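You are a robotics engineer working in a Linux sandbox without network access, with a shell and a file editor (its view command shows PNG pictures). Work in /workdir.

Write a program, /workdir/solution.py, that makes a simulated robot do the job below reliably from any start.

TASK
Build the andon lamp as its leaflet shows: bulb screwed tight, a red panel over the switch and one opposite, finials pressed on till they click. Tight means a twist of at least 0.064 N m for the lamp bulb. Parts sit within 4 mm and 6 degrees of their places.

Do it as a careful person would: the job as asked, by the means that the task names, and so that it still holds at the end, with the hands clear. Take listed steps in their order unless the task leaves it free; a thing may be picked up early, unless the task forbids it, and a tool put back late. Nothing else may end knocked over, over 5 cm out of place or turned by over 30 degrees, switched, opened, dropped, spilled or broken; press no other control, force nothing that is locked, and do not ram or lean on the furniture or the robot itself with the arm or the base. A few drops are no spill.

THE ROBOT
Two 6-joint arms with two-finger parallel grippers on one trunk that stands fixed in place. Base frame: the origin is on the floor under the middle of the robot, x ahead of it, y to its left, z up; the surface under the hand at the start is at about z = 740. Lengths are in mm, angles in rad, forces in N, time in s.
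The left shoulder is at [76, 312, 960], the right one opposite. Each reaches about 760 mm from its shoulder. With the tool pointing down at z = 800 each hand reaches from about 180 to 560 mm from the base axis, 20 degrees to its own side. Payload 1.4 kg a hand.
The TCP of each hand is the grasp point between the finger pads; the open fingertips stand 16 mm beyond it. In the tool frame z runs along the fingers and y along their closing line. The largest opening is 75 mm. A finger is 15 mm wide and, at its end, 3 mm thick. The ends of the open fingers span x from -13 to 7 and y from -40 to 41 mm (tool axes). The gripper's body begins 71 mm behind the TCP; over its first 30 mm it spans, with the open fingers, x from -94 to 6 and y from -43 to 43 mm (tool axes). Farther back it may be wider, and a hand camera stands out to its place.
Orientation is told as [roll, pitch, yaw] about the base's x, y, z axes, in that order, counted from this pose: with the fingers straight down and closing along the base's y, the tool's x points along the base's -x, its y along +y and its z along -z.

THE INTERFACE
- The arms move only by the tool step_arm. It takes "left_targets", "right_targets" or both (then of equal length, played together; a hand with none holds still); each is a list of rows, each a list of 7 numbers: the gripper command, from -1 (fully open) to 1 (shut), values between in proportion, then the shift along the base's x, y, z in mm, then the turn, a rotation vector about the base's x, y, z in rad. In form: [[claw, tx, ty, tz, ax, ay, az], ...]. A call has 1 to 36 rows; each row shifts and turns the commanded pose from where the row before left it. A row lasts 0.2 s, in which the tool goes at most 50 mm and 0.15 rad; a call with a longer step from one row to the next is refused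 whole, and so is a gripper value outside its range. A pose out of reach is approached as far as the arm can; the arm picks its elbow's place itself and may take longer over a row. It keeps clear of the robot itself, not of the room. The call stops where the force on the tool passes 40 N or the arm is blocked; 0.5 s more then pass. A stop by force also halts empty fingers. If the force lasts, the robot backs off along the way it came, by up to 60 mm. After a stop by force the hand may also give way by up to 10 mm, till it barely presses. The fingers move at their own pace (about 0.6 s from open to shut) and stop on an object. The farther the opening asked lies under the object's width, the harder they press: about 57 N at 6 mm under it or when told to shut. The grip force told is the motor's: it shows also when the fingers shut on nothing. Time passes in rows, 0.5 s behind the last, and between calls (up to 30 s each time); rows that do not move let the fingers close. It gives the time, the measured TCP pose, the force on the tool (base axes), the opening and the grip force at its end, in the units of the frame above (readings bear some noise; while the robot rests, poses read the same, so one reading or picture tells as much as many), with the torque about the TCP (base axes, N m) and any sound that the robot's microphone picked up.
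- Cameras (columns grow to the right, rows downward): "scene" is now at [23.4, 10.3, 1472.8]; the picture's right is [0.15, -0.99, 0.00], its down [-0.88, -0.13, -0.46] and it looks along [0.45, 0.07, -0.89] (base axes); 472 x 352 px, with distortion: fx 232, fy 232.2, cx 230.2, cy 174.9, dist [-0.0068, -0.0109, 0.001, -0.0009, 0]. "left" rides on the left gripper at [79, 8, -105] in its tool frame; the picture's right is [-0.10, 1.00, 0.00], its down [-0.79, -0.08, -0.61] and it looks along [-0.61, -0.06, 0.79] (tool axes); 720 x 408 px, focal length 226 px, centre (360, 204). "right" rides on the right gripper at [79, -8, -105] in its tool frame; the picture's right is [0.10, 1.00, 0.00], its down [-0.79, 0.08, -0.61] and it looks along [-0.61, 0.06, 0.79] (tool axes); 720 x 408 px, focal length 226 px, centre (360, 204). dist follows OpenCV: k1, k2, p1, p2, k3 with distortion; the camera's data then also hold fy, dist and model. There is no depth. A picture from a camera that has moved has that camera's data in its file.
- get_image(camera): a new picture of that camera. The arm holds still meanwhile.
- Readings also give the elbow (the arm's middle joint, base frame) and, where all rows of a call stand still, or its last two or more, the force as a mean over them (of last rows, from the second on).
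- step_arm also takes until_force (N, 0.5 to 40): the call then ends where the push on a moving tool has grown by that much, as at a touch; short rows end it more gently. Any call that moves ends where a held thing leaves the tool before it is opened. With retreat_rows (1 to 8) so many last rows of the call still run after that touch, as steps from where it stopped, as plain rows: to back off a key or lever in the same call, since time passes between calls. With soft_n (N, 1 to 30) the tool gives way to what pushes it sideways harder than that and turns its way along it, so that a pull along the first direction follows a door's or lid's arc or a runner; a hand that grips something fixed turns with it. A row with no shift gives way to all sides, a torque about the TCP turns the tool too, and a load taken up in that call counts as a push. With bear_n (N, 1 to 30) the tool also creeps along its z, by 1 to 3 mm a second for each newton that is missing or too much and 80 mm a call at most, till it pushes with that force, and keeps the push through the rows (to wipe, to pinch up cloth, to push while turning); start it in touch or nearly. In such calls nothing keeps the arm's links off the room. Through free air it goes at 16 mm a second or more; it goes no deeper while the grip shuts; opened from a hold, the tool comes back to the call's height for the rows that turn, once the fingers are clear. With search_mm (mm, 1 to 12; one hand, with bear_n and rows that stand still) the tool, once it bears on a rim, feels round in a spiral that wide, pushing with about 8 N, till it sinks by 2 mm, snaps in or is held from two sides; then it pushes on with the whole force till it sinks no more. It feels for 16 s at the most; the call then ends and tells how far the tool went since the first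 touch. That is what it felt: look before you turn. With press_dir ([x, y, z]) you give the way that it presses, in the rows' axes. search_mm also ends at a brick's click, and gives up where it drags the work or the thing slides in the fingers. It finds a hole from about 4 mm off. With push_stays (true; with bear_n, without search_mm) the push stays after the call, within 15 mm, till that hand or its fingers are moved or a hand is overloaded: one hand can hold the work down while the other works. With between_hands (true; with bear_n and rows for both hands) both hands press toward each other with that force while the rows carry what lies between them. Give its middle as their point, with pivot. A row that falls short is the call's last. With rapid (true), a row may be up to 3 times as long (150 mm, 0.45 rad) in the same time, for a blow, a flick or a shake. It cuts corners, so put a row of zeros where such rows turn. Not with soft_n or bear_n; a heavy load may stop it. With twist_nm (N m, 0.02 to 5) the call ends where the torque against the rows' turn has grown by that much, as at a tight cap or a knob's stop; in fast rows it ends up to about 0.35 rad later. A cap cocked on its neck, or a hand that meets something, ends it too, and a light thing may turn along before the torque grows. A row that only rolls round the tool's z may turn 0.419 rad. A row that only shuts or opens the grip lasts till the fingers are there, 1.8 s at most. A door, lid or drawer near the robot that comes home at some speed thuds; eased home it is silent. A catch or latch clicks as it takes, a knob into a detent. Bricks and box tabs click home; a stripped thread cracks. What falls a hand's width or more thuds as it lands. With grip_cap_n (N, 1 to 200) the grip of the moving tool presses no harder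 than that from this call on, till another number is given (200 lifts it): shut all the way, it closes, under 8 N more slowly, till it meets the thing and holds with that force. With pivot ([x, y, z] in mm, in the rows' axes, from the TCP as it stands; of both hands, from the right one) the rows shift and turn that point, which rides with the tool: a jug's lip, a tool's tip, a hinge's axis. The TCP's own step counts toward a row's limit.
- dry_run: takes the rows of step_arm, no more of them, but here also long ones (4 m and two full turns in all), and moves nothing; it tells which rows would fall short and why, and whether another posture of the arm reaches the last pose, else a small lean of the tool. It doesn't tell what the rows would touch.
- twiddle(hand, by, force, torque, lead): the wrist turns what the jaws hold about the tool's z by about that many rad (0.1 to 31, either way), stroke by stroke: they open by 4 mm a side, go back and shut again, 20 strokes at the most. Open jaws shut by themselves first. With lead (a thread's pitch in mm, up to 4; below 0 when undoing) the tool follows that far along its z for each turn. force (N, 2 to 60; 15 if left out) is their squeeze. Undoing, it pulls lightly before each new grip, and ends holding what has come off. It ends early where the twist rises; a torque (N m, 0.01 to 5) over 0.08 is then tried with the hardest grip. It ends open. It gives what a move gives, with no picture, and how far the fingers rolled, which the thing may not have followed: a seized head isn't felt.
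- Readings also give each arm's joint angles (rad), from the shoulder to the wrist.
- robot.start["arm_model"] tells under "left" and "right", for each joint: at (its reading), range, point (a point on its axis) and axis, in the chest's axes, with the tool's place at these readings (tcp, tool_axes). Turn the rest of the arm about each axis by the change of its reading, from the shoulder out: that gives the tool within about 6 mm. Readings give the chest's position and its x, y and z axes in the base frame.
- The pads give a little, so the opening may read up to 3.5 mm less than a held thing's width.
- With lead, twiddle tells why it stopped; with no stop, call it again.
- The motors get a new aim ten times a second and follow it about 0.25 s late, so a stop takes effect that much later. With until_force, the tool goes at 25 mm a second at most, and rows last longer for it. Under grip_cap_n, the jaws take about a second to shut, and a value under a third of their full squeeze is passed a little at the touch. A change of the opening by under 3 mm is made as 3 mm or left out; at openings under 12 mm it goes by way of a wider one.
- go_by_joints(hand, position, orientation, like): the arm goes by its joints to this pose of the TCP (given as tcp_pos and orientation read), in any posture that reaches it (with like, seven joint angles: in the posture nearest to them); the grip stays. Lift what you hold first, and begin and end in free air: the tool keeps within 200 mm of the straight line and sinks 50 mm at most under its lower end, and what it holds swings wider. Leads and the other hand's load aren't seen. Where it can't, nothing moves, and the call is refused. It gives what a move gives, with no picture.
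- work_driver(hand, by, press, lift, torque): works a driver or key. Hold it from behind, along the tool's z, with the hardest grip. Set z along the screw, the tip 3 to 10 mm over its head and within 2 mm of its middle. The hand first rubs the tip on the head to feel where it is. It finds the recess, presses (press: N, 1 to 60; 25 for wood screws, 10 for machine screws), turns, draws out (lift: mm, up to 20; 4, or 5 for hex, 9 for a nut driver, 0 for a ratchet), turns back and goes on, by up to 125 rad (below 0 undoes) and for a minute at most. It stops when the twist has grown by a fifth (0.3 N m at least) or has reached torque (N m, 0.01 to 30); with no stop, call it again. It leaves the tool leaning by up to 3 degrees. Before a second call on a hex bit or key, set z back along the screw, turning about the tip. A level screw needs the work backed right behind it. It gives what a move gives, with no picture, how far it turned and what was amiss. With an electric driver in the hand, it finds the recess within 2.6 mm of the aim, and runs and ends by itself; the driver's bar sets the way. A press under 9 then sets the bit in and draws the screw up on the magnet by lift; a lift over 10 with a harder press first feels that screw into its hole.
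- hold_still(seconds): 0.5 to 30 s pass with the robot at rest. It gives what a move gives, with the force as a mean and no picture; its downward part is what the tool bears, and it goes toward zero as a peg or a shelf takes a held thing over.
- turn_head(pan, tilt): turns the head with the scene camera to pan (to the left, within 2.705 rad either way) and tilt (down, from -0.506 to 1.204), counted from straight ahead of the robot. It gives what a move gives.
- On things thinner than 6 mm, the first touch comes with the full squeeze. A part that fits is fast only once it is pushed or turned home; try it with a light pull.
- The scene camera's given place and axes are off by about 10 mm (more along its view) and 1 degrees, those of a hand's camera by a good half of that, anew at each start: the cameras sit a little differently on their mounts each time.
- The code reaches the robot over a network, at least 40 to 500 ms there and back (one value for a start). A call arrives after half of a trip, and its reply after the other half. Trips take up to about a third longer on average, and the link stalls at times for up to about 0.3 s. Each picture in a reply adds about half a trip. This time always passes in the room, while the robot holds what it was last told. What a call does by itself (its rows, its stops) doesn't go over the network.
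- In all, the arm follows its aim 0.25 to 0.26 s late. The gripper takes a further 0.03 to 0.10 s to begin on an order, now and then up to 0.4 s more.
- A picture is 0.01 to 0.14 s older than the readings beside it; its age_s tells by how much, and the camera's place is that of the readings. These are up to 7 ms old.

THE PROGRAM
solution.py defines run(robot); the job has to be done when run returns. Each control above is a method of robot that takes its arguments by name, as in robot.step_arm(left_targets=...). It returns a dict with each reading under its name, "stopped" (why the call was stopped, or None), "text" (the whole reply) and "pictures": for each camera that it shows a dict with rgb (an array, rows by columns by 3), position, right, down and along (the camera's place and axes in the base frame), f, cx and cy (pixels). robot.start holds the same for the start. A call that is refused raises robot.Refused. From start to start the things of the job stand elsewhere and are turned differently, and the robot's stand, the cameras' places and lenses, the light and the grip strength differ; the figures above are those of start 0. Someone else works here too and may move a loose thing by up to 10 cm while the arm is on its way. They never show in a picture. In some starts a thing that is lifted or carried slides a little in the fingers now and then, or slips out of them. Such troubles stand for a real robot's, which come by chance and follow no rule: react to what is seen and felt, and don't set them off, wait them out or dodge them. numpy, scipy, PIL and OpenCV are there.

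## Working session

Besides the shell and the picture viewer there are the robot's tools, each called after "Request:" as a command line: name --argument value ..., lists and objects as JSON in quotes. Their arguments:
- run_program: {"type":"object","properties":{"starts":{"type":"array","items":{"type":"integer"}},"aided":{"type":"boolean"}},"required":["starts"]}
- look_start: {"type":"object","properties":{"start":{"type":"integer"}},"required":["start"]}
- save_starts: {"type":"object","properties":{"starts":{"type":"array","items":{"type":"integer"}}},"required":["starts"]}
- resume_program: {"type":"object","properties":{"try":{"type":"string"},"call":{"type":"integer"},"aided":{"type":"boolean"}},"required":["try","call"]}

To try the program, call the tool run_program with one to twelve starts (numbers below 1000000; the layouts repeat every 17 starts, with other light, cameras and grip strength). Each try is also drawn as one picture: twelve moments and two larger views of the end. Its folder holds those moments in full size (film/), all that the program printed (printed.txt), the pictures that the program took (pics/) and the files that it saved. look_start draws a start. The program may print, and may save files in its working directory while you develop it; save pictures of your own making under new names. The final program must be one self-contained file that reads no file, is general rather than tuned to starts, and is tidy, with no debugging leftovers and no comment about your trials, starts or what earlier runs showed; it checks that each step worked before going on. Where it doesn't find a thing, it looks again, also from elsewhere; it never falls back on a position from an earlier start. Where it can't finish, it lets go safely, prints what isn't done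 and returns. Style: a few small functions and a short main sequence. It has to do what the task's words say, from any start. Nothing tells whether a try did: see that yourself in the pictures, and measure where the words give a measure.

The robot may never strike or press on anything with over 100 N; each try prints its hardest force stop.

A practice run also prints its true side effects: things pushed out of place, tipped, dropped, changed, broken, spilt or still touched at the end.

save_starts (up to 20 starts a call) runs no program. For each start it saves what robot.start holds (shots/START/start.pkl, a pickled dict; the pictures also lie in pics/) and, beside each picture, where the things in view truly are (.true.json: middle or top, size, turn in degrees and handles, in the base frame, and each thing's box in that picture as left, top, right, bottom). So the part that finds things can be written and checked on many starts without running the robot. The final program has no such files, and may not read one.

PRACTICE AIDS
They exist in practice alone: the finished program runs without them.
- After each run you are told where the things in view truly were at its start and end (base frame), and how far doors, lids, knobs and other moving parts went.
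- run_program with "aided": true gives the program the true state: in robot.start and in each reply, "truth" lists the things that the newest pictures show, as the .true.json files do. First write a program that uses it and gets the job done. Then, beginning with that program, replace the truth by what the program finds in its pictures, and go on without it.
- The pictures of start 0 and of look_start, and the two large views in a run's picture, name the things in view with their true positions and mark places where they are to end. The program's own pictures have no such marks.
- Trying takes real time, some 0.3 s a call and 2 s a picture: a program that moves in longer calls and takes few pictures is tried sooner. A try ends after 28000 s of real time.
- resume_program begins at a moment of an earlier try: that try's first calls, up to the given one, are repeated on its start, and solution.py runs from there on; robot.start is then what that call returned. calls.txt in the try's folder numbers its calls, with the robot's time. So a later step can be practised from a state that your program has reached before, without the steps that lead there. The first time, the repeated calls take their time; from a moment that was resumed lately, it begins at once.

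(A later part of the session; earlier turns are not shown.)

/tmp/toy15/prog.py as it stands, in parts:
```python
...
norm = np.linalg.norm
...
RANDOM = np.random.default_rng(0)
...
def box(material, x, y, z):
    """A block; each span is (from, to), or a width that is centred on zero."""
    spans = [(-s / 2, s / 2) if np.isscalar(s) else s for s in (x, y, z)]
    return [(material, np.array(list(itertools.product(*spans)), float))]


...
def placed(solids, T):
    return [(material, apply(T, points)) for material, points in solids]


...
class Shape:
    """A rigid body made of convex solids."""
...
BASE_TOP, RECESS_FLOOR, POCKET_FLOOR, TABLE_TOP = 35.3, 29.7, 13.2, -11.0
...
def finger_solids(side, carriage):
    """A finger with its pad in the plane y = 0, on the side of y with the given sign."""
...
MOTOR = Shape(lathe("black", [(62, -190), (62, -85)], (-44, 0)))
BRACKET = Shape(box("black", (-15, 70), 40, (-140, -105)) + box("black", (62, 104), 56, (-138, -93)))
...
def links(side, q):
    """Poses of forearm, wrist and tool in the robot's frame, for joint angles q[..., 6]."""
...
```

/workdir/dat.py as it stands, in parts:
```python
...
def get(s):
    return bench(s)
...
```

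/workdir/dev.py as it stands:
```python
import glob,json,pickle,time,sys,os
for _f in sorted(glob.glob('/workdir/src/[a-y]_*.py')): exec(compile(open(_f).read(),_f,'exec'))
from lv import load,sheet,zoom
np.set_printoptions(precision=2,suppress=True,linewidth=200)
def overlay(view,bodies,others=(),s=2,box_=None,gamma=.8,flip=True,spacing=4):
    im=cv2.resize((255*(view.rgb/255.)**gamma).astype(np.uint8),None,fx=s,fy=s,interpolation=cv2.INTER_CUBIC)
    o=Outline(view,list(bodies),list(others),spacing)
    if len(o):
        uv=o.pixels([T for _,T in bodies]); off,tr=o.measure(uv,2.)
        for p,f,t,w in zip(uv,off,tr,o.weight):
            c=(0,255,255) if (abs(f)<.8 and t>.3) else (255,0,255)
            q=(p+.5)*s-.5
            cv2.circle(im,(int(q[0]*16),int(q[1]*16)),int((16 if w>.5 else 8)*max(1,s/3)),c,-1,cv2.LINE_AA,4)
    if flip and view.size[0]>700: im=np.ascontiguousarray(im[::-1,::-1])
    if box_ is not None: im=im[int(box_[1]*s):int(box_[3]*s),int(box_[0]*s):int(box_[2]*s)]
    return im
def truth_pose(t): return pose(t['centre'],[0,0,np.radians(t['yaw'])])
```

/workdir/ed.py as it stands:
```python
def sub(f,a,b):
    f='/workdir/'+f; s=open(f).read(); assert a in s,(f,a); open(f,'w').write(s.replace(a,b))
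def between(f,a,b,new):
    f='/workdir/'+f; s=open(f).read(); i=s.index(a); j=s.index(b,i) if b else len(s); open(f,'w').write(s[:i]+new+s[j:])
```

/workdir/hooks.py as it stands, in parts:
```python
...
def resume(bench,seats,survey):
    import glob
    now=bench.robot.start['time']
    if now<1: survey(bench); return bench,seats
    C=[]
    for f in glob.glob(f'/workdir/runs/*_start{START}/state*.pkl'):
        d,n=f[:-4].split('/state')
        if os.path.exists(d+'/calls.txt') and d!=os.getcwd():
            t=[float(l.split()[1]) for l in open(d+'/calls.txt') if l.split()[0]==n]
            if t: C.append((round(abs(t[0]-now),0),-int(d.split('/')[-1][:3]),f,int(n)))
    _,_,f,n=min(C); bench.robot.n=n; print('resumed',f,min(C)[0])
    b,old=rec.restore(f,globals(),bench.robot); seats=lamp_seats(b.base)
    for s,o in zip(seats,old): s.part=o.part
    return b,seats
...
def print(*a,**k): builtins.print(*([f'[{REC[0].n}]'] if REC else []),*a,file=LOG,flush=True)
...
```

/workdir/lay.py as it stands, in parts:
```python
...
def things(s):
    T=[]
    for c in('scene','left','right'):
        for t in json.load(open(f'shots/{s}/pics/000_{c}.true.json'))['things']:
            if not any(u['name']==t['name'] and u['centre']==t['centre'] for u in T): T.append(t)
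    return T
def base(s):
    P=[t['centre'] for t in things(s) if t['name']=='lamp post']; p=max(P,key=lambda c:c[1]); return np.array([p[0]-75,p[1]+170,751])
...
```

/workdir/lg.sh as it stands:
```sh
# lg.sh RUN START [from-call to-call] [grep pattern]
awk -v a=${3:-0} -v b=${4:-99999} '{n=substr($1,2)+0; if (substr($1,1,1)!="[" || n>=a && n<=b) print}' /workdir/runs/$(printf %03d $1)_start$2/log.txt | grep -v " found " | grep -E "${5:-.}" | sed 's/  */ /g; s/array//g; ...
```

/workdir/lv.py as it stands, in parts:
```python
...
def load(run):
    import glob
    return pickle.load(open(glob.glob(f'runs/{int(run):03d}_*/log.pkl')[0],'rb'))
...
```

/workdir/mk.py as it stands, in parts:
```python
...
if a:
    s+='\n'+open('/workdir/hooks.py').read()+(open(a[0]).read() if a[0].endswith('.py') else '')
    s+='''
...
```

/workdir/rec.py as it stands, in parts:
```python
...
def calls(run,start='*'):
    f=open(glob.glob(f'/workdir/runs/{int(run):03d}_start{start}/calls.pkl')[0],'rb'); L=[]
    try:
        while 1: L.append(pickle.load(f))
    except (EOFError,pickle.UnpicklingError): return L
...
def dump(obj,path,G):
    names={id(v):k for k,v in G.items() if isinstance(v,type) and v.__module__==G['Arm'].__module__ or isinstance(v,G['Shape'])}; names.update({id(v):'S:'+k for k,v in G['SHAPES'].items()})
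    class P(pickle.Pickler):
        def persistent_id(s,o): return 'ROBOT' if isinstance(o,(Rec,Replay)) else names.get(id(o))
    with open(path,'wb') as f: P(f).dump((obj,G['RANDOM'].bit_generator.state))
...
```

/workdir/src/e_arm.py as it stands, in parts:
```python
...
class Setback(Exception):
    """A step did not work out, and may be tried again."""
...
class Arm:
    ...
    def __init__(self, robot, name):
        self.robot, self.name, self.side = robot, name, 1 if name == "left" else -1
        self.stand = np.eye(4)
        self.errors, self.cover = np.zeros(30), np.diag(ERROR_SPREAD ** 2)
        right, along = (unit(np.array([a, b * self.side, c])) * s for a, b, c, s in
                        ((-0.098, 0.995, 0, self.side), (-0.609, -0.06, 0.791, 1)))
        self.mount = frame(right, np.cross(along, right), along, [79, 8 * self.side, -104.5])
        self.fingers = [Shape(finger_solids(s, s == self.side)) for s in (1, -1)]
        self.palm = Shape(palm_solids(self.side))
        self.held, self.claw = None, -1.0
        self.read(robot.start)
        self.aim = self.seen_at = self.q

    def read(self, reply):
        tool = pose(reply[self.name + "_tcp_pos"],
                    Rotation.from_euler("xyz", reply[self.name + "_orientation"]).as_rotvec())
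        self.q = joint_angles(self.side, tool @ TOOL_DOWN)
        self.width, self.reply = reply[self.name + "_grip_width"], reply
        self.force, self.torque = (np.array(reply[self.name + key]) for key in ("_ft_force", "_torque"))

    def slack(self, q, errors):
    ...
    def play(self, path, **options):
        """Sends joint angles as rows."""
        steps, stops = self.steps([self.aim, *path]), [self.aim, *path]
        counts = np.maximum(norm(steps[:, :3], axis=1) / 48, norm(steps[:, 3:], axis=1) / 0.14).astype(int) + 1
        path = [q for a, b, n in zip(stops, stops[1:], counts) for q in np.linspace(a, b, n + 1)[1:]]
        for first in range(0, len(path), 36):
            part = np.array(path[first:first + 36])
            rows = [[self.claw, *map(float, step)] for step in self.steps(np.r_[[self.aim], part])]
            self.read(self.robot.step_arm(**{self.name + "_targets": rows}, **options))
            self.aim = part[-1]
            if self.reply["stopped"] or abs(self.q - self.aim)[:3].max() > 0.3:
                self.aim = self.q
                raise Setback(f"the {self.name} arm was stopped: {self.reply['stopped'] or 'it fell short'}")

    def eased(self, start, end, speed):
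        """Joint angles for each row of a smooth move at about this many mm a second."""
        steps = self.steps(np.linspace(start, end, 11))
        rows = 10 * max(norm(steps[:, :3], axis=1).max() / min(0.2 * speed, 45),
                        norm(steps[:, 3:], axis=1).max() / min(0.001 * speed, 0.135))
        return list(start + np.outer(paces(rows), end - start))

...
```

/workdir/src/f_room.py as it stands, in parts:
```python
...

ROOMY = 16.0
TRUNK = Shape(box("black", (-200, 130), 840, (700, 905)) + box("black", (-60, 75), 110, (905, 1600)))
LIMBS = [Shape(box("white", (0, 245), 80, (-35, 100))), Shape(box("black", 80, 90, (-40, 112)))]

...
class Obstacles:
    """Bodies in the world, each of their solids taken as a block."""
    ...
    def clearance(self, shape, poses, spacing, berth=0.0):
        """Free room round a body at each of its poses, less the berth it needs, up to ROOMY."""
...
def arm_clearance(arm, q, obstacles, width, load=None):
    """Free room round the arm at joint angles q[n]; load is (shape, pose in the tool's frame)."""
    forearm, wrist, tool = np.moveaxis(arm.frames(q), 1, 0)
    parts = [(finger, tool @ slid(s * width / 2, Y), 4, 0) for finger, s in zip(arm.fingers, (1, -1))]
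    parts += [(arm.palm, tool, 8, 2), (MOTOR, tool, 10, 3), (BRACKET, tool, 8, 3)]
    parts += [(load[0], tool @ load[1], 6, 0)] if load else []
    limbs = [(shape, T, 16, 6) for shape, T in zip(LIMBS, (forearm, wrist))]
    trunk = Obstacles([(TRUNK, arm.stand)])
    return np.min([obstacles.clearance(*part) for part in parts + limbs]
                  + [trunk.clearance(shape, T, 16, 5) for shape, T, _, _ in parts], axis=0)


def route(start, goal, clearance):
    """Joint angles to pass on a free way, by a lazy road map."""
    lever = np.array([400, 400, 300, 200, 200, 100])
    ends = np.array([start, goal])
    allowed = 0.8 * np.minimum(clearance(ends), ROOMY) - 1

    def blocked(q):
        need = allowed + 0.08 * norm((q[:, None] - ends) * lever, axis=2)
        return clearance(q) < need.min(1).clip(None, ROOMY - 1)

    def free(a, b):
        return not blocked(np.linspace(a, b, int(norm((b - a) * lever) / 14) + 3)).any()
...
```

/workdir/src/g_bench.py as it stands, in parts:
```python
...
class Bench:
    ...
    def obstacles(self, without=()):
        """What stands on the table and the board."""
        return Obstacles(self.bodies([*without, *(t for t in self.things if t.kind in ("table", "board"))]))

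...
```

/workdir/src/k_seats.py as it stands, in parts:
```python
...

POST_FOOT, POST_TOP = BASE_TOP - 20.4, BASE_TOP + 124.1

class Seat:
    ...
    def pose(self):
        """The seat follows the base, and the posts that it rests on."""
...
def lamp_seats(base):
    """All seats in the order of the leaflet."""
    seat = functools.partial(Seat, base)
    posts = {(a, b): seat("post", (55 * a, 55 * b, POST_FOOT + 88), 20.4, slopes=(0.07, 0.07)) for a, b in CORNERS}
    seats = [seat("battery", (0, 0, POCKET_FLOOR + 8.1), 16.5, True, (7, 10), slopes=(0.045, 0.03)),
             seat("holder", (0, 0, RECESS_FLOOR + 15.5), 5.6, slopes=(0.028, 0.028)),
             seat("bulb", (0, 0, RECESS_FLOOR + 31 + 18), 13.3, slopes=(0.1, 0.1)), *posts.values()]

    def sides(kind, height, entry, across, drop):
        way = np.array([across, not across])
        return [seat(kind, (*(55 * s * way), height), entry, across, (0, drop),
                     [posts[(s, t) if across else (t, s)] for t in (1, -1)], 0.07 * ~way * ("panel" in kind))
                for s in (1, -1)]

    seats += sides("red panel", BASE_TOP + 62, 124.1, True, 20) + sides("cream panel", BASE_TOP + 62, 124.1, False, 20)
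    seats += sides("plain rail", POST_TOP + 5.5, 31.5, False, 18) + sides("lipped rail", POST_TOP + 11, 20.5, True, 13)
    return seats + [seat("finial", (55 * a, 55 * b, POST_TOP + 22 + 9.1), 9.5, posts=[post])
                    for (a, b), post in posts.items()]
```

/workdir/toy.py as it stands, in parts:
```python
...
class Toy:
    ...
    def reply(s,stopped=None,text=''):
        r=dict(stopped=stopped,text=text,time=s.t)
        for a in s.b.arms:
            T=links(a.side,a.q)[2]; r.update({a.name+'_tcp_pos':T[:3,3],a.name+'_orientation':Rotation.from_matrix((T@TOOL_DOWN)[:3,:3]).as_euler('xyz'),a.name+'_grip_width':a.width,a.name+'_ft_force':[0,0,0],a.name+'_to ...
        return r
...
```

```bash
cd /workdir && cat > t24.py <<'E'
from dev import *
import pickle
from scipy.optimize import minimize
free,hit,last=pickle.load(open('body.pkl','rb'))
def fr(L): return np.array([np.stack(links(s,q)) for s,q in L])
Hh,Ll,Ff=fr(hit),fr(last),fr(free)
Ff=Ff[(Ff[:,2,0,3]<350)|(Ff[:,1,0,3]<280)]
def boxd(p,b): 
    o=np.stack([p[...,0]-b[0],abs(p[...,1])-b[1],p[...,2]-b[2]],-1); d=norm(np.maximum(o,0),axis=-1)+np.minimum(o.max(-1),0)
    o=np.stack([np.hypot(p[...,0]-60,abs(p[...,1])-300)-b[3],p[...,2]-b[4]],-1)
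    return np.minimum(d,norm(np.maximum(o,0),axis=-1)+np.minimum(o.max(-1),0))
def dist(A,x,each=False):
    S=x[5:].reshape(-1,3); p=A[:,2,None,:3,0]*S[:,:1]+A[:,2,None,:3,2]*S[:,1:2]+A[:,2,None,:3,3]
    d=boxd(p,x[:5])-S[:,2]
    return d if each else d.min(1)
x0=np.r_[130,400,880,60,1000, 0,0,40, -30,-50,60, -44,-110,70, 80,-110,50, -44,-170,60,-44,-220,50]
near=dist(Ff,x0)<70; Ff=Ff[near]; print(len(Ff))
def loss(x,s): return np.log1p(s*np.logaddexp(0,dist(Hh,x)/s)/6).sum()+np.log1p(s*np.logaddexp(0,-dist(Ff,x)/s)/6).sum()+2e-4*((x-x0)**2).sum()
best=[]
for k in range(6):
    x=x0+RANDOM.normal(0,15,len(x0))*(k>0)
    for s in (5,2,1): x=minimize(loss,x,args=(s,),method='L-BFGS-B',options=dict(eps=1e-3,maxiter=60)).x
    best.append((loss(x,1),tuple(x))); print(best[-1][0],x[:5].round())
x=np.array(min(best)[1])
np.set_printoptions(precision=1,suppress=True,linewidth=200)
print(x[:5],'\n',x[5:].reshape(-1,3)); d=dist(Hh,x); print((d>0).sum(),(dist(Ff,x)<0).sum(),np.sort(d)[-30:],np.sort(dist(Ff,x))[:20])
print(np.bincount(dist(Hh,x,1).argmin(1)))
for i in np.argsort(-d)[:10]: print(round(d[i]),hit[i][0],hit[i][1],Hh[i,2,:3,3],Hh[i,1,:3,3])
E
time python t24.py
```

```text
2872
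73.16867429732125 [169. 431. 846.  60. 997.]
76.79105561522101 [162. 426. 844.  56. 989.]
76.88160093500117 [161. 425. 844.  55. 988.]
77.5824516841273 [163. 427. 843.  60. 989.]
77.58151414347668 [162. 426. 842.  59. 989.]
77.64211271296618 [160. 424. 843.  54. 989.]
[168.7 431.3 845.7  60.3 996.5] 
 [[ -15.8   -2.3   34.1]
 [ -33.2  -55.    60.2]
 [ -47.4  -68.3   62.9]
 [  88.8 -108.7   13. ]
 [ -37.8 -153.6   35.1]
 [ -43.6 -223.8   41.8]]
57 61 [ 2.4  2.7  2.8  3.1  3.2  3.3  3.5  3.8  3.9  4.1  4.6  4.8  5.3  5.5  5.5  5.8  6.2  6.2  6.6  7.   7.9  7.9  8.4  8.4  8.7 10.  10.8 12.  12.7 12.7] [-22.3 -20.6 -19.2 -18.  -17.4 -17.  -14.4 -13.3 -12.9 -12.7 -12.4 -11.6 -11.5 -11.2  -9.9  -9.7  -9.4  -8.8  -8.7  -8.4]
[69 82 47 29  2  1]
13 -1 [ 1.1 -0.3  2.6  0.6  1.9 -0.2] [ 203.2 -171.5  869.8] [ 146.4 -131.8 1027.2]
13 1 [ 1.2  0.7  1.6  0.6  1.8 -1. ] [277.8 -87.6 821.3] [ 210.7 -100.4  979.2]
12 -1 [1.2 0.4 1.9 0.5 1.7 0.2] [209.2  41.1 839.8] [ 191.1   36.9 1010.8]
11 1 [-0.4 -0.5  2.7  0.8  1.3 -1.3] [205.4 359.9 847.9] [ 189.7  348.3 1018.8]
10 -1 [-1.2  0.5  2.2  0.8  1.7  1.1] [ 141.4 -463.2  776.6] [ 151.5 -550.3  924.6]
9 1 [ 0.8  0.5  2.   1.   1.4 -0.4] [204.1 140.1 811.6] [291.2  84.  949. ]
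8 1 [-0.9 -0.1  2.5  0.6  1.6 -0.8] [158.9 478.5 836.6] [ 183.8  463.  1006.1]
8 -1 [ 0.6 -0.   2.7  0.2  1.8  0.3] [ 227.6 -218.2  789.1] [ 219.2 -197.5  959.6]
8 -1 [-0.4 -0.4  2.6  0.6  1.7  0.2] [ 237.7 -377.3  863.4] [ 231.  -364.3 1034.8]
8 1 [ 0.8  0.1  2.4  0.8  1.7 -0.1] [206.8 195.5 836.6] [226.6 126.  992.7]
real	3m28.595s
user	4m46.761s
sys	0m0.302s
```

```bash
cd /workdir && cat > t25.py <<'E'
from dev import *
import pickle
from scipy.optimize import minimize
free,hit,last=pickle.load(open('body.pkl','rb'))
def fr(L): return np.array([links(s,q)[2] for s,q in L])
Hh,Ff=fr(hit),fr(free)
def boxd(p,b): 
    o=np.stack([p[...,0]-b[0],abs(p[...,1])-b[1],p[...,2]-b[2]],-1); d=norm(np.maximum(o,0),axis=-1)+np.minimum(o.max(-1),0)
    o=np.stack([np.hypot(p[...,0]-60,abs(p[...,1])-300)-b[3],p[...,2]-b[4]],-1)
    return np.minimum(d,norm(np.maximum(o,0),axis=-1)+np.minimum(o.max(-1),0))
def cor(x,y,z): return box(None,x,y,z)[0][1]
sets=[np.r_[cor((-6,6),0,(0,16))[::2]],cor((-28,5),0,(-12,-10))[::4],cor((-78,9),40,(-84,-62)),cor((-80,-2),80,(-84,-71)),MOTOR.points,cor((62,104),56,(-138,-93))]
def pts(A,w):
    S=[np.r_[s+w/2*Y,s-w/2*Y] if k<3 else s for k,s in enumerate(sets)]
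    return [s@A[:,:3,:3].transpose(0,2,1)+A[:,None,:3,3] for s in S]
def dist(P,x,each=False):
    d=np.stack([boxd(p,x[:5]).min(1) for p in P],1)-x[5:]
    return d if each else d.min(1)
x0=np.r_[145,410,825,50,980,20,20,20,20,20,20]
Ff=Ff[dist(pts(Ff,37),x0)<35]; print(len(Ff))
np.set_printoptions(precision=1,suppress=True,linewidth=200)
for w in (0,37,75):
    H,F=pts(Hh,w),pts(Ff,w)
    def loss(x,s): return np.log1p(s*np.logaddexp(0,dist(H,x)/s)/6).sum()+np.log1p(s*np.logaddexp(0,-dist(F,x)/s)/6).sum()+2e-4*((x-x0)**2).sum()
    x=x0
    for s in (4,1): x=minimize(loss,x,args=(s,),method='L-BFGS-B',options=dict(eps=1e-3,maxiter=30)).x
    d=dist(H,x); print(w,loss(x,1),x,(d>0).sum(),(dist(F,x)<0).sum(),np.sort(d)[-12:],np.sort(dist(F,x))[:12],np.bincount(dist(H,x,1).argmin(1)))
E
time python t25.py
```

```text
676
0 111.06498854636992 [143.2 417.4 866.1  54.3 974.6  32.2  29.5  22.6  40.8   8.2 -17. ] 85 65 [19.3 20.  20.1 21.  21.3 21.9 22.1 22.3 22.4 22.5 22.6 23.5] [-20.5 -19.9 -17.4 -17.  -12.6 -12.5 -12.4 -11.7 -11.4 -10.8 -10.8 -10.3] [ 34   8   0 160   3  25]
37 90.7296589040191 [153.  419.3 854.5  55.6 969.4  25.4  26.7  29.7  23.1   3.7 -12.6] 74 73 [ 9.2  9.9 10.4 10.6 11.2 13.7 14.2 15.4 15.6 16.1 16.8 17.6] [-19.7 -18.8 -18.3 -17.2 -14.4 -13.9 -13.1 -12.3 -11.3 -10.2  -9.6  -9.5] [ 45  41 120   0   3  21]
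75 55.101227258260764 [146.5 415.6 852.2  45.2 974.7  22.7  25.2  21.9  20.    8.7  -7.7] 52 46 [ 8.8  8.8  9.7 10.1 11.1 11.6 12.8 13.9 14.  19.2 21.1 22.4] [-12.8 -11.  -10.2  -9.8  -9.2  -9.   -7.9  -6.4  -6.2  -6.   -5.8  -5.8] [49 57 96  0  3 25]
real	0m50.998s
user	1m6.010s
sys	0m0.280s
```

```bash
cd /workdir && python - <<'E'
import rec,glob
for run,s in ((19,11),(15,11),(15,15),(15,32),(18,11)):
    C=rec.calls(run,s); print(run,s,[(i,c[2].get('heard')) for i,c in enumerate(C) if 'heard' in c[2]['text']][:9], sum('out of reach' in c[2]['text'] for c in C))
C=rec.calls(19,11); c=[c for c in C if 'out of reach' in c[2]['text']][0]; print([k for k in c[2] if not k.startswith(('left_','right_'))])
E
cat t16.py lay.py dat.py dev.py; python lay.py | cut -c1-330
```

```text
19 11 [(214, 'snap')] 43
15 11 [] 0
15 15 [] 0
15 32 [(242, 'thud')] 0
18 11 [] 0
['stopped', 'text', 'time', 'left hand out of reach, approached as far as the arm can', "left joints allow a turn about the tool's z of", 'chest position', 'chest axes', 'head pan, tilt', 'truth', 'pictures']
from dat import *
def fake(s):
    st=pickle.load(open(f'shots/{s}/start.pkl','rb')); b=Bench(types.SimpleNamespace(start=st)); v=View(st['pictures']['scene']); O=pose(-lay.base(s))
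    for a in b.arms: a.stand=O; a.q=a.aim=PARKED
    if not b.find_board(v): v.pose=O@v.told
    for a in b.arms: a.stand=O
    b.find_leaflet(v)
    for t in lay.things(s):
        k=NAMES[t['name']]
        if k=='post' or 'panel' in k: continue
        T=pose(np.array(t['centre'])-lay.base(s),np.radians(t['yaw'])*Z)
        if t['tilt']>60: T=T@pose(turn=np.radians(t['tilt'])*(X if 'rail' in k else Y))
        else: T=raised(T,max(0,-FLOOR.clearance(SHAPES[k],T[None],4)[0]))
        b.things.append(Thing(k,T))
    return b
if __name__=='__main__':
  for s in map(int,sys.argv[1:]):
    b=fake(s); o=''; t0=time.time()
    for seat in lamp_seats(b.base)[:-3]:
        parts=[t for t in b.things if t.kind==seat.kind and not t.seated]
        opts=[first_holds(b,p) for p in parts[:2]]
        pl,p=min([(seat.best_move(b,p,op),p) for p,op in zip(parts,opts)],key=lambda a:a[0].cost)
        if np.isfinite(pl.cost):
            g=pl.hold['tool']; tl=lambda T:round(np.degrees(np.arccos(-(T@g)[2,2].clip(-1,1))))
            if pl.cost>8 or len(sys.argv)<3: o+=f' {p.kind[:3]}:{pl.arm.name[0]}{pl.cost:.0f}({tl(p.pose)},{tl(pl.goal)})'
        else: o+=f" {p.kind[:3].upper()}:--{''.join(a.name[0] for op in opts for a,_ in op)}"
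        p.pose=seat.local; p.seated=True; seat.part=p
    print(s,lay.base(s)[:2],'%.0fs'%(time.time()-t0),o,flush=True)
import json,numpy as np,glob
def things(s):
    T=[]
    for c in('scene','left','right'):
        for t in json.load(open(f'shots/{s}/pics/000_{c}.true.json'))['things']:
            if not any(u['name']==t['name'] and u['centre']==t['centre'] for u in T): T.append(t)
    return T
def base(s):
    P=[t['centre'] for t in things(s) if t['name']=='lamp post']; p=max(P,key=lambda c:c[1]); return np.array([p[0]-75,p[1]+170,751])
if __name__=='__main__':
  for s in range(17):
    b=base(s); o=f'{s} base {b[0]:.0f},{b[1]:.0f}: '
    for t in sorted(things(s),key=lambda t:t['name']):
        if 'post' in t['name'] or 'panel' in t['name']: continue
        c=np.array(t['centre'])-b; o+=f"{t['name'][:7].replace(' ','')}({c[0]:.0f},{c[1]:.0f},{c[2]:.0f} y{t['yaw']:.0f}"+(f" t{t['tilt']}" if t['tilt'] else '')+') '
    print(o)
from dev import *
import rec,lay,types
NAMES={'battery pack':'battery','bulb holder':'holder','lamp bulb':'bulb','brass finial':'finial','plain rail':'plain rail','lipped rail':'lipped rail','lamp post':'post','red lamp panel':'red panel','cream lamp panel':'cream panel'}
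RUNS={int(d.split('start')[1]):int(d[5:8]) for d in glob.glob('runs/00[7-8]_*')}
def bench(s):
    """replays the survey data of a start: bench, head view, hand views, truth (world)"""
    C=rec.calls(RUNS[s],s); L=pickle.load(open(glob.glob(f'runs/{RUNS[s]:03d}_start{s}/log.pkl')[0],'rb'))
    b=Bench(types.SimpleNamespace(start=rec.unstrip(C[0][2]))); V=[]; truth=[]
    hv=View(rec.unstrip([c for c in C if c[1].get('camera')=='scene'][-1][2])['pictures']['scene']); b.find_board(hv); b.find_leaflet(hv); hv.others=[]; hv.tag='head'
    for l in L['log']:
        a=b.arms[l['arm']=='right']; a.mount=l['mount']; a.q=l['q']; a.width=l['width']; b.other(a).q=PARKED
        v=View(rec.unstrip(C[l['n']][2])['pictures'][a.name]); T=a.tool; b.look(a,view=v); v.innov=gap(T,a.tool); v.tag=l['tag']; v.arm=a.name; V.append(v)
    for c in C:
        for t in c[2].get('truth') or []:
            p=np.array(t['centre'])-lay.base(s); k=NAMES.get(t['name'],t['name'])
            if not any(u[0]==k and norm(u[1]-p)<8 for u in truth): truth.append((k,p,t['yaw'],t['tilt']))
    return b,hv,V,truth
def get(s):
    return bench(s)
if __name__=='__main__':
    ims={'bulb':[],'finial':[]}; I=[]
    for s in RUNS:
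        b,hv,V,truth=bench(s); I+=[v.innov for v in V if v.tag=='near']
        print(s,[(t[1].tolist(),t[3]) for t in truth if t[0]=='finial'],set(t[0] for t in truth)-set(NAMES.values()))
        for v in V:
            for k,p,yaw,tilt in truth:
                c=apply(inv(v.pose),p); uv=v.project(c)
                if k in ims and c[2]>20 and v.holds(uv,25) and v.cast(v.others,uv[None])[1][0]<0:
                    r=(48 if k=='bulb' else 20)*v.f/c[2]; M=np.array([[-r/110,0,uv[0]+r],[0,-r/110,uv[1]+r]])
                    ims[k].append((c[2],cv2.warpAffine(v.rgb,M,(220,220),flags=cv2.INTER_CUBIC|cv2.WARP_INVERSE_MAP)))
    print(np.std(I,0)*[1,1,1,1e3,1e3,1e3])
    sheet([i for k in ims for _,i in sorted(ims[k],key=lambda a:a[0])[:(6 if k=='bulb' else 12)]],6)
import glob,json,pickle,time,sys,os
for _f in sorted(glob.glob('/workdir/src/[a-y]_*.py')): exec(compile(open(_f).read(),_f,'exec'))
from lv import load,sheet,zoom
np.set_printoptions(precision=2,suppress=True,linewidth=200)
def overlay(view,bodies,others=(),s=2,box_=None,gamma=.8,flip=True,spacing=4):
    im=cv2.resize((255*(view.rgb/255.)**gamma).astype(np.uint8),None,fx=s,fy=s,interpolation=cv2.INTER_CUBIC)
    o=Outline(view,list(bodies),list(others),spacing)
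    if len(o):
        uv=o.pixels([T for _,T in bodies]); off,tr=o.measure(uv,2.)
        for p,f,t,w in zip(uv,off,tr,o.weight):
            c=(0,255,255) if (abs(f)<.8 and t>.3) else (255,0,255)
            q=(p+.5)*s-.5
            cv2.circle(im,(int(q[0]*16),int(q[1]*16)),int((16 if w>.5 else 8)*max(1,s/3)),c,-1,cv2.LINE_AA,4)
    if flip and view.size[0]>700: im=np.ascontiguousarray(im[::-1,::-1])
    if box_ is not None: im=im[int(box_[1]*s):int(box_[3]*s),int(box_[0]*s):int(box_[2]*s)]
    return im
def truth_pose(t): return pose(t['centre'],[0,0,np.radians(t['yaw'])])
0 base 440,50: battery(-183,-67,8 y159) brassf(12,-107,9 y-174) bulbho(-192,-248,15 y-104) lampbu(19,-360,16 y30 t90) lipped(43,424,11 y-82) lipped(-58,445,11 y36) plainr(-50,275,5 y0) plainr(-50,320,5 y0) 
1 base 490,0: battery(138,41,4 y91 t38) brassf(-42,146,9 y93) bulbho(-184,-199,15 y-123) lampbu(-164,-284,16 y55 t90) lipped(73,358,11 y-75) lipped(-63,502,0 y-21) plainr(-101,271,5 y-12) plainr(-131,419,5 y172) 
2 base 490,50: battery(174,38,-3 y89) brassf(30,-136,9 y150) bulbho(149,-223,11 y140 t11) lampbu(7,-457,13 y-71 t123) lipped(41,366,11 y-6) lipped(-139,434,11 y-129) plainr(-50,275,5 y0) plainr(35,457,3 y-157 t13) 
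3 base 490,50: battery(-43,-264,8 y-60) brassf(-116,-17,9 y110) bulbho(-188,-240,15 y-138) lampbu(-182,-360,16 y23 t90) lipped(34,356,11 y177) lipped(-37,505,0 y31) plainr(-50,275,5 y0) plainr(-50,320,5 y0) 
4 base 440,150: battery(-130,52,8 y-76) brassf(125,-204,9 y-29) bulbho(-176,-26,15 y-44) lampbu(-164,-288,16 y-79 t90) lipped(-50,365,11 y0) lipped(-18,476,-2 y17 t90) plainr(-183,349,5 y81) plainr(-50,320,5 y0) 
5 base 440,-50: battery(-123,-253,8 y-76) brassf(-222,-11,-3 y-128 t90) bulbho(-214,-114,14 y127 t15) lampbu(114,-319,16 y-60 t90) lipped(-88,373,11 y67) lipped(81,346,11 y-69) plainr(-50,275,5 y0) plainr(9,529,-6 y-147) 
6 base 440,50: battery(-198,-178,8 y178) brassf(142,-66,-3 y-71 t104) bulbho(-61,-238,15 y-59) lampbu(15,-373,16 y-14 t90) lipped(59,419,11 y40) lipped(-108,478,-2 y-179 t90) plainr(-50,275,5 y0) plainr(-89,322,5 y179) 
7 base 490,-50: battery(-159,-39,8 y-147) brassf(-16,-154,9 y-28) bulbho(162,-180,10 y-108 t12) lampbu(10,-411,16 y-99 t90) lipped(-50,365,11 y0) lipped(10,464,7 y60 t11) plainr(-50,275,5 y0) plainr(-50,320,5 y0) 
8 base 490,150: battery(-180,-81,8 y75) brassf(-121,47,9 y-85) bulbho(-92,-154,15 y-159) lampbu(4,-380,16 y62 t90) lipped(-5,472,-2 y-176 t90) lipped(-50,410,11 y0) plainr(5,275,5 y175) plainr(-83,326,5 y-8) 
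9 base 490,100: battery(-177,-156,8 y-167) brassf(-62,-207,9 y-7) bulbho(-99,-270,15 y-21) lampbu(-6,-383,16 y14 t90) lipped(-50,365,11 y0) lipped(-50,410,11 y0) plainr(-50,275,5 y0) plainr(-35,520,-2 y152 t90) 
10 base 490,150: battery(-96,-182,8 y107) brassf(-204,-196,9 y-2) bulbho(8,-238,15 y125) lampbu(-62,-325,16 y74 t90) lipped(-50,365,11 y0) lipped(-43,467,7 y-133 t11) plainr(-50,275,5 y0) plainr(-50,320,5 y0) 
11 base 440,50: battery(-169,-201,8 y92) brassf(-177,-12,9 y-116) bulbho(-35,-211,15 y-37) lampbu(19,-388,16 y66 t90) lipped(-80,330,11 y174) lipped(-50,410,11 y0) plainr(-50,275,5 y0) plainr(21,513,-6 y-18) 
12 base 490,0: battery(-168,-86,8 y9) brassf(-128,77,9 y95) bulbho(-199,-261,15 y99) lampbu(-67,-408,16 y-18 t90) lipped(-146,392,11 y-177) lipped(-121,488,3 y30 t90) plainr(-50,275,5 y0) plainr(-109,322,5 y5) 
13 base 440,50: battery(-170,-245,8 y171) brassf(111,-188,9 y-135) bulbho(8,-270,15 y100) lampbu(122,-289,16 y86 t94) lipped(-57,483,0 y31) lipped(-50,410,11 y0) plainr(-50,275,5 y0) plainr(-124,351,5 y-177) 
14 base 440,0: battery(118,72,8 y-126) brassf(-201,20,9 y93) bulbho(-19,-220,15 y151) lampbu(88,-402,16 y24 t90) lipped(-161,367,11 y90) lipped(-32,390,11 y13) plainr(15,293,5 y150) plainr(-13,513,-6 y-154) 
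15 base 440,100: battery(-103,-213,8 y-64) brassf(-175,6,9 y139) bulbho(-198,-182,15 y-60) lampbu(-185,-303,16 y-61 t90) lipped(69,382,11 y89) lipped(-52,508,0 y-66) plainr(-50,275,5 y0) plainr(-50,320,5 y0) 
16 base 490,150: battery(-61,-214,8 y-109) brassf(152,-138,-2 y15) bulbho(-194,-130,15 y50) lampbu(-170,-335,16 y175 t90) lipped(13,410,11 y-53) lipped(-86,500,0 y180) plainr(-50,275,5 y0) plainr(-50,320,5 y0) 
```

```bash
cd /workdir && python - <<'E'
from ed import *
between('src/f_room.py','TRUNK = ','LIMBS =','''TRUNK = Shape(box("black", (-200, 147), 832, (600, 852)) + box("black", (-60, 75), 110, (852, 1600))
              + [block for y, half in itertools.product((300, -300), ((45, 28), (28, 45)))
                 for block in placed(box("black", 2 * half[0], 2 * half[1], (852, 975)), pose([60, y, 0]))])
OPEN_HAND = Shape(placed(finger_solids(1, False), pose(37.5 * Y)) + placed(finger_solids(-1, False), pose(-37.5 * Y)))
''')
between('src/f_room.py','    trunk = Obstacles','def route','''    trunk, told = Obstacles([(TRUNK, np.eye(4))]), links(arm.side, q)[2]
    own = [(OPEN_HAND, told, 12, 28), (MOTOR, told, 16, 12), (BRACKET, told, 16, 0)]
    own += [(load[0], told @ load[1], 12, 10)] if load else []
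    refused = [norm((q - bad) * LEVER, axis=1) / 4 - 10 for bad in arm.refused]
    return np.min([obstacles.clearance(*part) for part in parts + limbs]
                  + [trunk.clearance(*part) for part in own] + refused, axis=0)


''')
sub('src/f_room.py','    lever = np.array([400, 400, 300, 200, 200, 100])\n','')
sub('src/f_room.py','* lever','* LEVER')
sub('src/f_room.py','ROOMY = 16.0\n','ROOMY = 16.0\nLEVER = np.array([400, 400, 300, 200, 200, 100])\n')
sub('src/e_arm.py','''        self.held, self.claw = None, -1.0
''','''        self.held, self.claw, self.refused, self.heard = None, -1.0, [], ""
''')
sub('src/e_arm.py','''        self.width, self.reply = reply[self.name + "_grip_width"], reply
''','''        self.width, self.reply = reply[self.name + "_grip_width"], reply
        self.heard += reply.get("heard", "")
''')
between('src/e_arm.py','            if self.reply["stopped"] or','    def eased','''            short = "out of reach" in self.reply["text"]
            if "robot's body" in self.reply["text"]:
                self.refused.append(path[-1])
            if self.reply["stopped"] or short or abs(self.q - self.aim)[:3].max() > 0.3:
                self.aim = self.q
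                raise Setback(f"the {self.name} arm was stopped: {self.reply['stopped'] or 'it fell short'}")

''')
sub('src/k_seats.py','BASE_TOP - 20.4, BASE_TOP + 124.1','BASE_TOP - 19.6, BASE_TOP + 125.2')
sub('src/k_seats.py','POST_FOOT + 88), 20.4','POST_FOOT + 88), 19.6')
sub('src/k_seats.py','BASE_TOP + 62, 124.1','BASE_TOP + 62.5, 124.5')
sub('hooks.py',"    for s,o in zip(seats,old)","    for a in b.arms: a.__dict__.setdefault('refused',[]); a.__dict__.setdefault('heard','')\n    for s,o in zip(seats,old)")
E
(python t16.py 0 1 2 3 4 5 6 7 8 > v/f1.txt 2>&1 &) ; python t16.py 9 10 11 12 13 14 15 16 > v/f2.txt 2>&1; sleep 30; cat v/f1.txt v/f2.txt
```

```text
0 [440.  50.] 18s  BUL:--r
1 [490.   0.] 9s  BAT:--
2 [490.  50.] 7s  BAT:-- HOL:-- BUL:--r red:r9(75,75) FIN:--r
3 [490.  50.] 11s  bat:r11(23,23) red:r9(75,75) LIP:--ll
4 [440. 150.] 11s  LIP:--l FIN:--r
5 [440. -50.] 10s  BUL:-- FIN:--
6 [440.  50.] 10s  BUL:--r lip:l11(7,90) FIN:--
7 [490. -50.] 8s  HOL:-- LIP:--ll
8 [490. 150.] 9s  BUL:-- red:r11(83,83) CRE:--l LIP:--ll
9 [490. 100.] 12s  BUL:-- red:r10(75,75) CRE:--l PLA:--l LIP:--ll
10 [490. 150.] 8s  red:r10(83,83) CRE:--l LIP:--ll
11 [440.  50.] 12s  BUL:--r
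12 [490.   0.] 11s  BUL:--r LIP:--ll lip:l10(15,90)
13 [440.  50.] 12s  BAT:--lr BUL:--
14 [440.   0.] 11s  BAT:-- BUL:--
15 [440. 100.] 13s 
16 [490. 150.] 7s  red:r10(83,83) CRE:--l LIP:--ll FIN:--r
```

```bash
cd /workdir && python -c "
import cv2
im=cv2.imread('runs/015_start11/film.png')[600:,:640]
cv2.imwrite('v/a.png',cv2.resize(im[60:260,200:460],None,fx=3,fy=3,interpolation=cv2.INTER_CUBIC))"; ./lg.sh 15 11 261 | grep -E "lamp|==" | cut -c1-120 | tail -8; ls runs/015_start11/film | tail -3
```

```text
[289] over 0.28 [3.4 15.2 2.3 -0 -4.2 -10.1] lamp [1.4 2.9 18.3] seat [0.9 -0.3] [0.13, 0.04] (([0.1, -0.4, -0.1]), 2.0,
[291] over 0.31 [1.1 0.6 -2.2 0.8 -1.5 -4.8] lamp [1.7 2.9 15.3] seat [1.4 -0.2] [0.01, 0.17] (([-0.1, -0.1, -0.6]), 1.0
[298] over 0.29 [-0.1 14.1 -3.1 6.8 4.7 -5.1] lamp [1.4 2.6 8.6] seat [1.5 -0.1] [0.08, 0.1] (([0.5, -0.4, -0.5]), 1.0, 
[300] over 0.32 [2.6 -0.9 0.9 -7.6 -6.6 -9.5] lamp [2.1 2.5 6] seat [1.8 -0.4] [0.03, 0.17] (([1 , 0 , -0.5]), 1.0, 1)
[306] over 0.3 [-0.8 12.8 -2.7 3.2 2 -3.1] lamp [1.2 2.1 2.4] seat [1.8 -0.4] [0.08, 0.08] (([1.4, 0.1, -0.1]), 0.0, 0)
[308] over 0.33 [0 -0.6 0.3 -1.1 -1.9 -8.8] lamp [1.6 1.9 0.7] seat [2.1 -0.7] [0.1, 0.23] (([1.4, 0.2, -0.1]), 0.0, 0)
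[314] over 0.28 [2.9 13.9 -1.6 -0.5 -0.7 4.2] lamp [3 1.5 1.7] seat [2.2 -0.8] [0.04, 0.05] (([1.8, -0.8, -0]), -1.0, 0)
[316] over 0.33 [0.4 -1 0.9 -0.7 -3.8 -13.1] lamp [3.4 1.2 0.9] seat [2.4 -0.9] [0.07, 0.16] (([1.7, -0.3, -0.5]), 0.0, 
09_743s.png
10_921s.png
11_1085s.png
```

View /workdir/v/a.png

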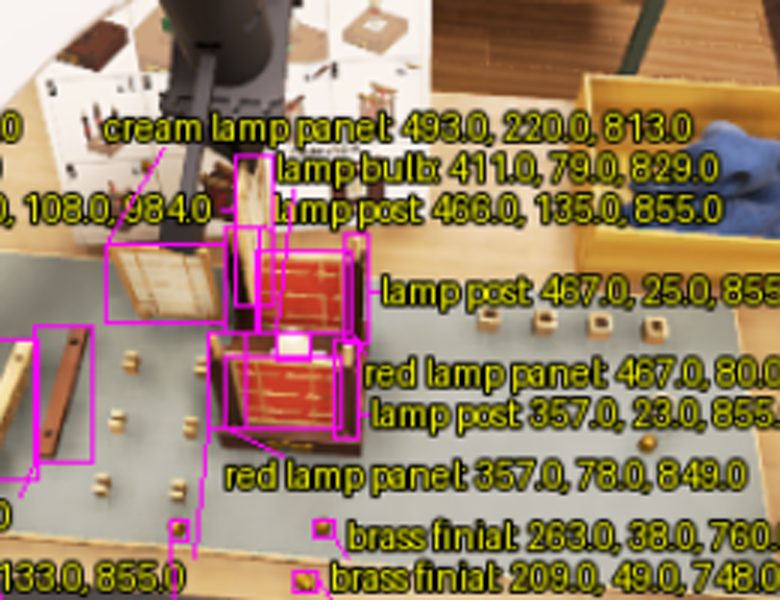

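```bash
cd /workdir
python - <<'E'
from dat import *
F={}
for s in range(17):
    L=[]
    for d in glob.glob('runs/0*_start*'):
        if int(d.split('start')[1])%17!=s or int(d[5:8]) not in (7,8) or not os.path.exists(d+'/calls.pkl'): continue
        for c in rec.calls(int(d[5:8]),d.split('start')[1]):
            for t in c[2].get('truth') or []:
                if t['name']=='brass finial' and not any(norm(np.array(t['centre'])-u['centre'])<8 for u in L): L.append(t)
    for t in lay.things(s):
        if t['name']=='brass finial' and not any(norm(np.array(t['centre'])-u['centre'])<8 for u in L): L.append(t)
    F[s]=L; print(s,lay.base(s)[:2],[((np.array(t['centre'])-lay.base(s)).astype(int).tolist(),t['tilt']) for t in L])
pickle.dump(F,open('finials.pkl','wb'))
E
cat toy.py | head -80; ls runs | tr '\n' ' '
```

```text
0 [440.  50.] [([12, -107, 9], 0)]
1 [490.   0.] [([-42, 146, 9], 0), ([65, -260, 9], 0)]
2 [490.  50.] [([30, -136, 9], 0), ([-163, -87, 9], 0), ([-205, 48, 9], 0)]
3 [490.  50.] [([-116, -17, 9], 0)]
4 [440. 150.] [([125, -204, 9], 0), ([-12, -156, 9], 0), ([125, -57, 9], 0), ([28, -442, 9], 0)]
5 [440. -50.] [([-222, -11, -3], 90)]
6 [440.  50.] [([142, -66, -3], 104)]
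7 [490. -50.] [([-16, -154, 9], 0)]
8 [490. 150.] [([-121, 47, 9], 0)]
9 [490. 100.] [([-62, -207, 9], 0), ([96, -33, 9], 0)]
10 [490. 150.] [([-204, -196, 9], 0)]
11 [440.  50.] [([-177, -12, 9], 0)]
12 [490.   0.] [([-128, 77, 9], 0), ([139, 27, -2], 0)]
13 [440.  50.] [([111, -188, 9], 0), ([-95, -270, 9], 0)]
14 [440.   0.] [([-201, 20, 9], 0), ([23, -424, 9], 0), ([-204, -77, 9], 0)]
15 [440. 100.] [([-175, 6, 9], 0)]
16 [490. 150.] [([152, -138, -2], 0), ([-175, -250, 9], 0)]
"""offline kinematic stand-in: python toy.py START [drop=N] [move=N]"""
import runpy,os,sys,types,pickle,json,time
os.chdir('/workdir'); import t16,lay; from dev import *
def render(cam,f,c,size,bodies):
    W,H=size; Zb=np.full((H,W),1e4,np.float32); im=np.zeros((H,W,3),np.float32)+COLOURS['room']; cols=np.array(list(COLOURS.values()),np.float32); up=inv(cam)[:3,2]
    light=unit(up+.35*inv(cam)[:3,0]+.2*inv(cam)[:3,1])
    for sh,T in bodies:
        T=inv(cam)@T
        for pl,co,m in zip(sh.planes_at(T).astype(np.float32),apply(T,sh.corners),sh.material):
            if (co[:,2]<1).all(): continue
            uv=c+f*co[:,:2]/np.maximum(co[:,2:],1); lo,hi=(uv.min(0),uv.max(0)+2) if (co[:,2]>1).all() else (np.zeros(2),np.array(size))
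            x0,y0=np.clip(lo,0,size).astype(int); x1,y1=np.clip(hi,0,size).astype(int)
            if x1<=x0 or y1<=y0: continue
            pl=np.unique(pl,axis=0); u=((np.arange(x0,x1)-c[0])/f).astype(np.float32)[None,None]; v=((np.arange(y0,y1)-c[1])/f).astype(np.float32)[None,:,None]
            sl=pl[:,0,None,None]*u+pl[:,1,None,None]*v+pl[:,2,None,None]+np.float32(1e-9); r=-pl[:,3,None,None]/sl; e=np.where(sl<0,r,-1e9); near=e.max(0)
            hit=(near<np.where(sl>0,r,1e9).min(0))&(near>1)&(near<Zb[y0:y1,x0:x1])
            if hit.any(): Zb[y0:y1,x0:x1][hit]=near[hit]; im[y0:y1,x0:x1][hit]=cols[m]*np.exp(.35*(pl[e[:,hit].argmax(0),:3]@light-1))[:,None]
    return (cv2.GaussianBlur(im,(0,0),.7)+np.random.normal(0,1.5,im.shape)).clip(0,255).astype(np.uint8)
class Toy:
    class Refused(Exception): pass
    def __init__(s,n,opt):
        s.b=t16.fake(n); s.st=pickle.load(open(f'shots/{n}/start.pkl','rb')); s.t=0; s.opt=opt; s.rng=np.random.default_rng(n); s.picks=0; s.turned=0
        while sum(t.kind=='finial' for t in s.b.things)<4:
            p=np.r_[s.rng.uniform(-190,60),s.rng.uniform(-200,90),9.1]
            if s.b.obstacles().gaps(p[None])[0]>40: s.b.things.append(Thing('finial',pose(p)))
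        for a in s.b.arms: a.read(s.st); a.errors[ZERO][3:]=s.rng.normal(0,.03,3); a.cmd=links(a.side,a.q)[2]
        s.seats=lamp_seats(s.b.base); s.start={**s.reply(),'pictures':{c:s.pic(c) for c in('left','right','scene')}}
    def reply(s,stopped=None,text=''):
        r=dict(stopped=stopped,text=text,time=s.t)
        for a in s.b.arms:
            T=links(a.side,a.q)[2]; r.update({a.name+'_tcp_pos':T[:3,3],a.name+'_orientation':Rotation.from_matrix((T@TOOL_DOWN)[:3,:3]).as_euler('xyz'),a.name+'_grip_width':a.width,a.name+'_ft_force':[0,0,0],a.name+'_torque':[0,0,0],a.name+'_gripper_force':0})
        return r
    def pic(s,c):
        bodies=s.b.bodies()+[x for a in s.b.arms for x in s.b.arm_bodies(a) if x[0] is not BRACKET or a.name!=c]+[(a.held.shape,a.tool@a.held.pose) for a in s.b.arms if a.held]; p=dict(s.st['pictures'][c]); p.pop('dist',0); a=s.b.arms[c=='right']
        if c=='scene': told=View(p).told; cam=a.stand@told
        else: cam=a.tool@a.mount; told=links(a.side,a.q)[2]@a.mount; p.update(right=told[:3,0],down=told[:3,1],along=told[:3,2],position=told[:3,3])
        p['rgb']=render(cam,p['f'],np.array([p['cx'],p['cy']])-.5,p['rgb'].shape[1::-1],bodies); return p
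    def get_image(s,camera): return {**s.reply(),'pictures':{camera:s.pic(camera)}}
    def turn_head(s,**k): return s.reply()
    def twiddle(s,**k): return s.reply(text='the twist rose')
    def rest(s,t):
        for seat in s.seats:
            for G in alike(t.kind,seat.local) if seat.kind==t.kind else []:
                g=gap(G,t.pose)
                if norm(g[:2])<3 and norm(g[3:])<.15 and g[2]<seat.entry: t.pose=G; print('   TOY seated',t.kind,g[:3]); return
        R=max(LOOKS[t.kind][1],key=lambda R:abs(R[2,:3]@t.pose[2,:3])) if t.kind not in('bulb','post') else None
        if t.kind in('bulb','post') or t.kind=='finial' and t.pose[2,2]<.8: T=pose(turn=np.arctan2(t.pose[1,2],t.pose[0,2])*Z)@ON_END
        else:
            k=abs(t.pose[2,:3]).argmax(); d=t.pose[:3,k]*np.sign(t.pose[2,k]); T=pose(turn=unit(np.cross(d,Z))*np.arccos(d[2].clip(-1,1)))@t.pose
        h=t.pose[2,3]; T[:3,3]=t.pose[:3,3]; t.pose=raised(T,ground(T[:3,3])-apply(T,t.shape.points)[:,2].min()); print('   TOY put down',t.kind,t.pose[:3,3],'fell %.0f'%(h-t.pose[2,3]))
    def step_arm(s,**k):
        a=s.b.arms['right_targets' in k]; rows=k[a.name+'_targets']; s.t+=.2*len(rows)+.9; assert 0<len(rows)<=36; worst=9
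        for r in rows:
            assert norm(r[1:4])<=50 and norm(r[4:])<=.15,r
            a.cmd=nudged(a.cmd,np.array(r[1:])); a.q=joint_angles(a.side,a.cmd); w=OPEN*(1-r[0])/2
            if reach_left(a.q)<-.07: print('   TOY out of reach',a.q)
            if a.held and w>a.width+1: t=a.held; t.pose=a.tool@t.pose; a.held=None; s.rest(t)
            if not a.held:
                if w<1<a.width:
                    for t in s.b.things:
                        if t.kind in HOLDS and norm((t.pose-a.tool)[:3,3])<120:
                            x,y,z=apply(inv(a.tool)@t.pose,skin(t.shape,3)).T; m=(abs(x)<7)&(z<16)&(z>-5)&(abs(y)<a.width/2)
                            if m.sum()>3: a.held=t; t.pose=pose(-Y*(y[m].max()+y[m].min())/2)@inv(a.tool)@t.pose; w=np.ptp(y[m])-1; s.picks+=1; s.since=0; break
                a.width=w
            if not a.held: worst=min(worst,arm_clearance(a,a.q[None],s.b.obstacles(),a.width+2)[0]) if len(rows)<8 or r is rows[-1] else worst
        if worst<-2.5: print('   TOY hand overlaps by %.1f'%worst)
        if a.held:
            s.since+=1
            if s.picks==s.opt.get('drop') and s.since==3: t=a.held; t.pose=pose([-120,-60*a.side,50])@pose(turn=[0,0,1]); a.held=None; a.width=0; s.rest(t); return s.reply('the thing left the tool')
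            if a.held.kind=='finial' and abs((a.tool@a.held.pose)[2,3]-s.seats[-1].local[2,3])<2: return s.reply(text='click')
        return s.reply()
if __name__=='__main__':
    n=int(sys.argv[1]); r=Toy(n,{a.split('=')[0]:int(a.split('=')[1]) for a in sys.argv[2:]}); d=f'/tmp/toy{n}'; os.makedirs(d,exist_ok=True); os.chdir(d)
    G=runpy.run_path('/workdir/solution.py'); G['STIFFNESS'][:]*=1e6; G['run'](r)
    print('TOY END',sum(any(t.kind==s.kind and norm((t.pose-s.local)[:3,3])<1 for t in r.b.things) for s in r.seats),'of 19','t=%.0f'%r.t)
002_start1 003_start0 004_start0 005_start0 006_start0 007_start14 007_start2 008_start1 008_start12 008_start13 008_start16 008_start4 008_start5 008_start6 008_start9 009_start11 009_start15 009_start4 010_start11 010_start15 011_start11 011_start15 012_start1 012_start15 013_start11 013_start15 014_start15 014_start32 014_start49 014_start66 015_start11 015_start15 015_start32 016_start11 017_start11 018_start11 019_start11 020_start11 020_start15 
```

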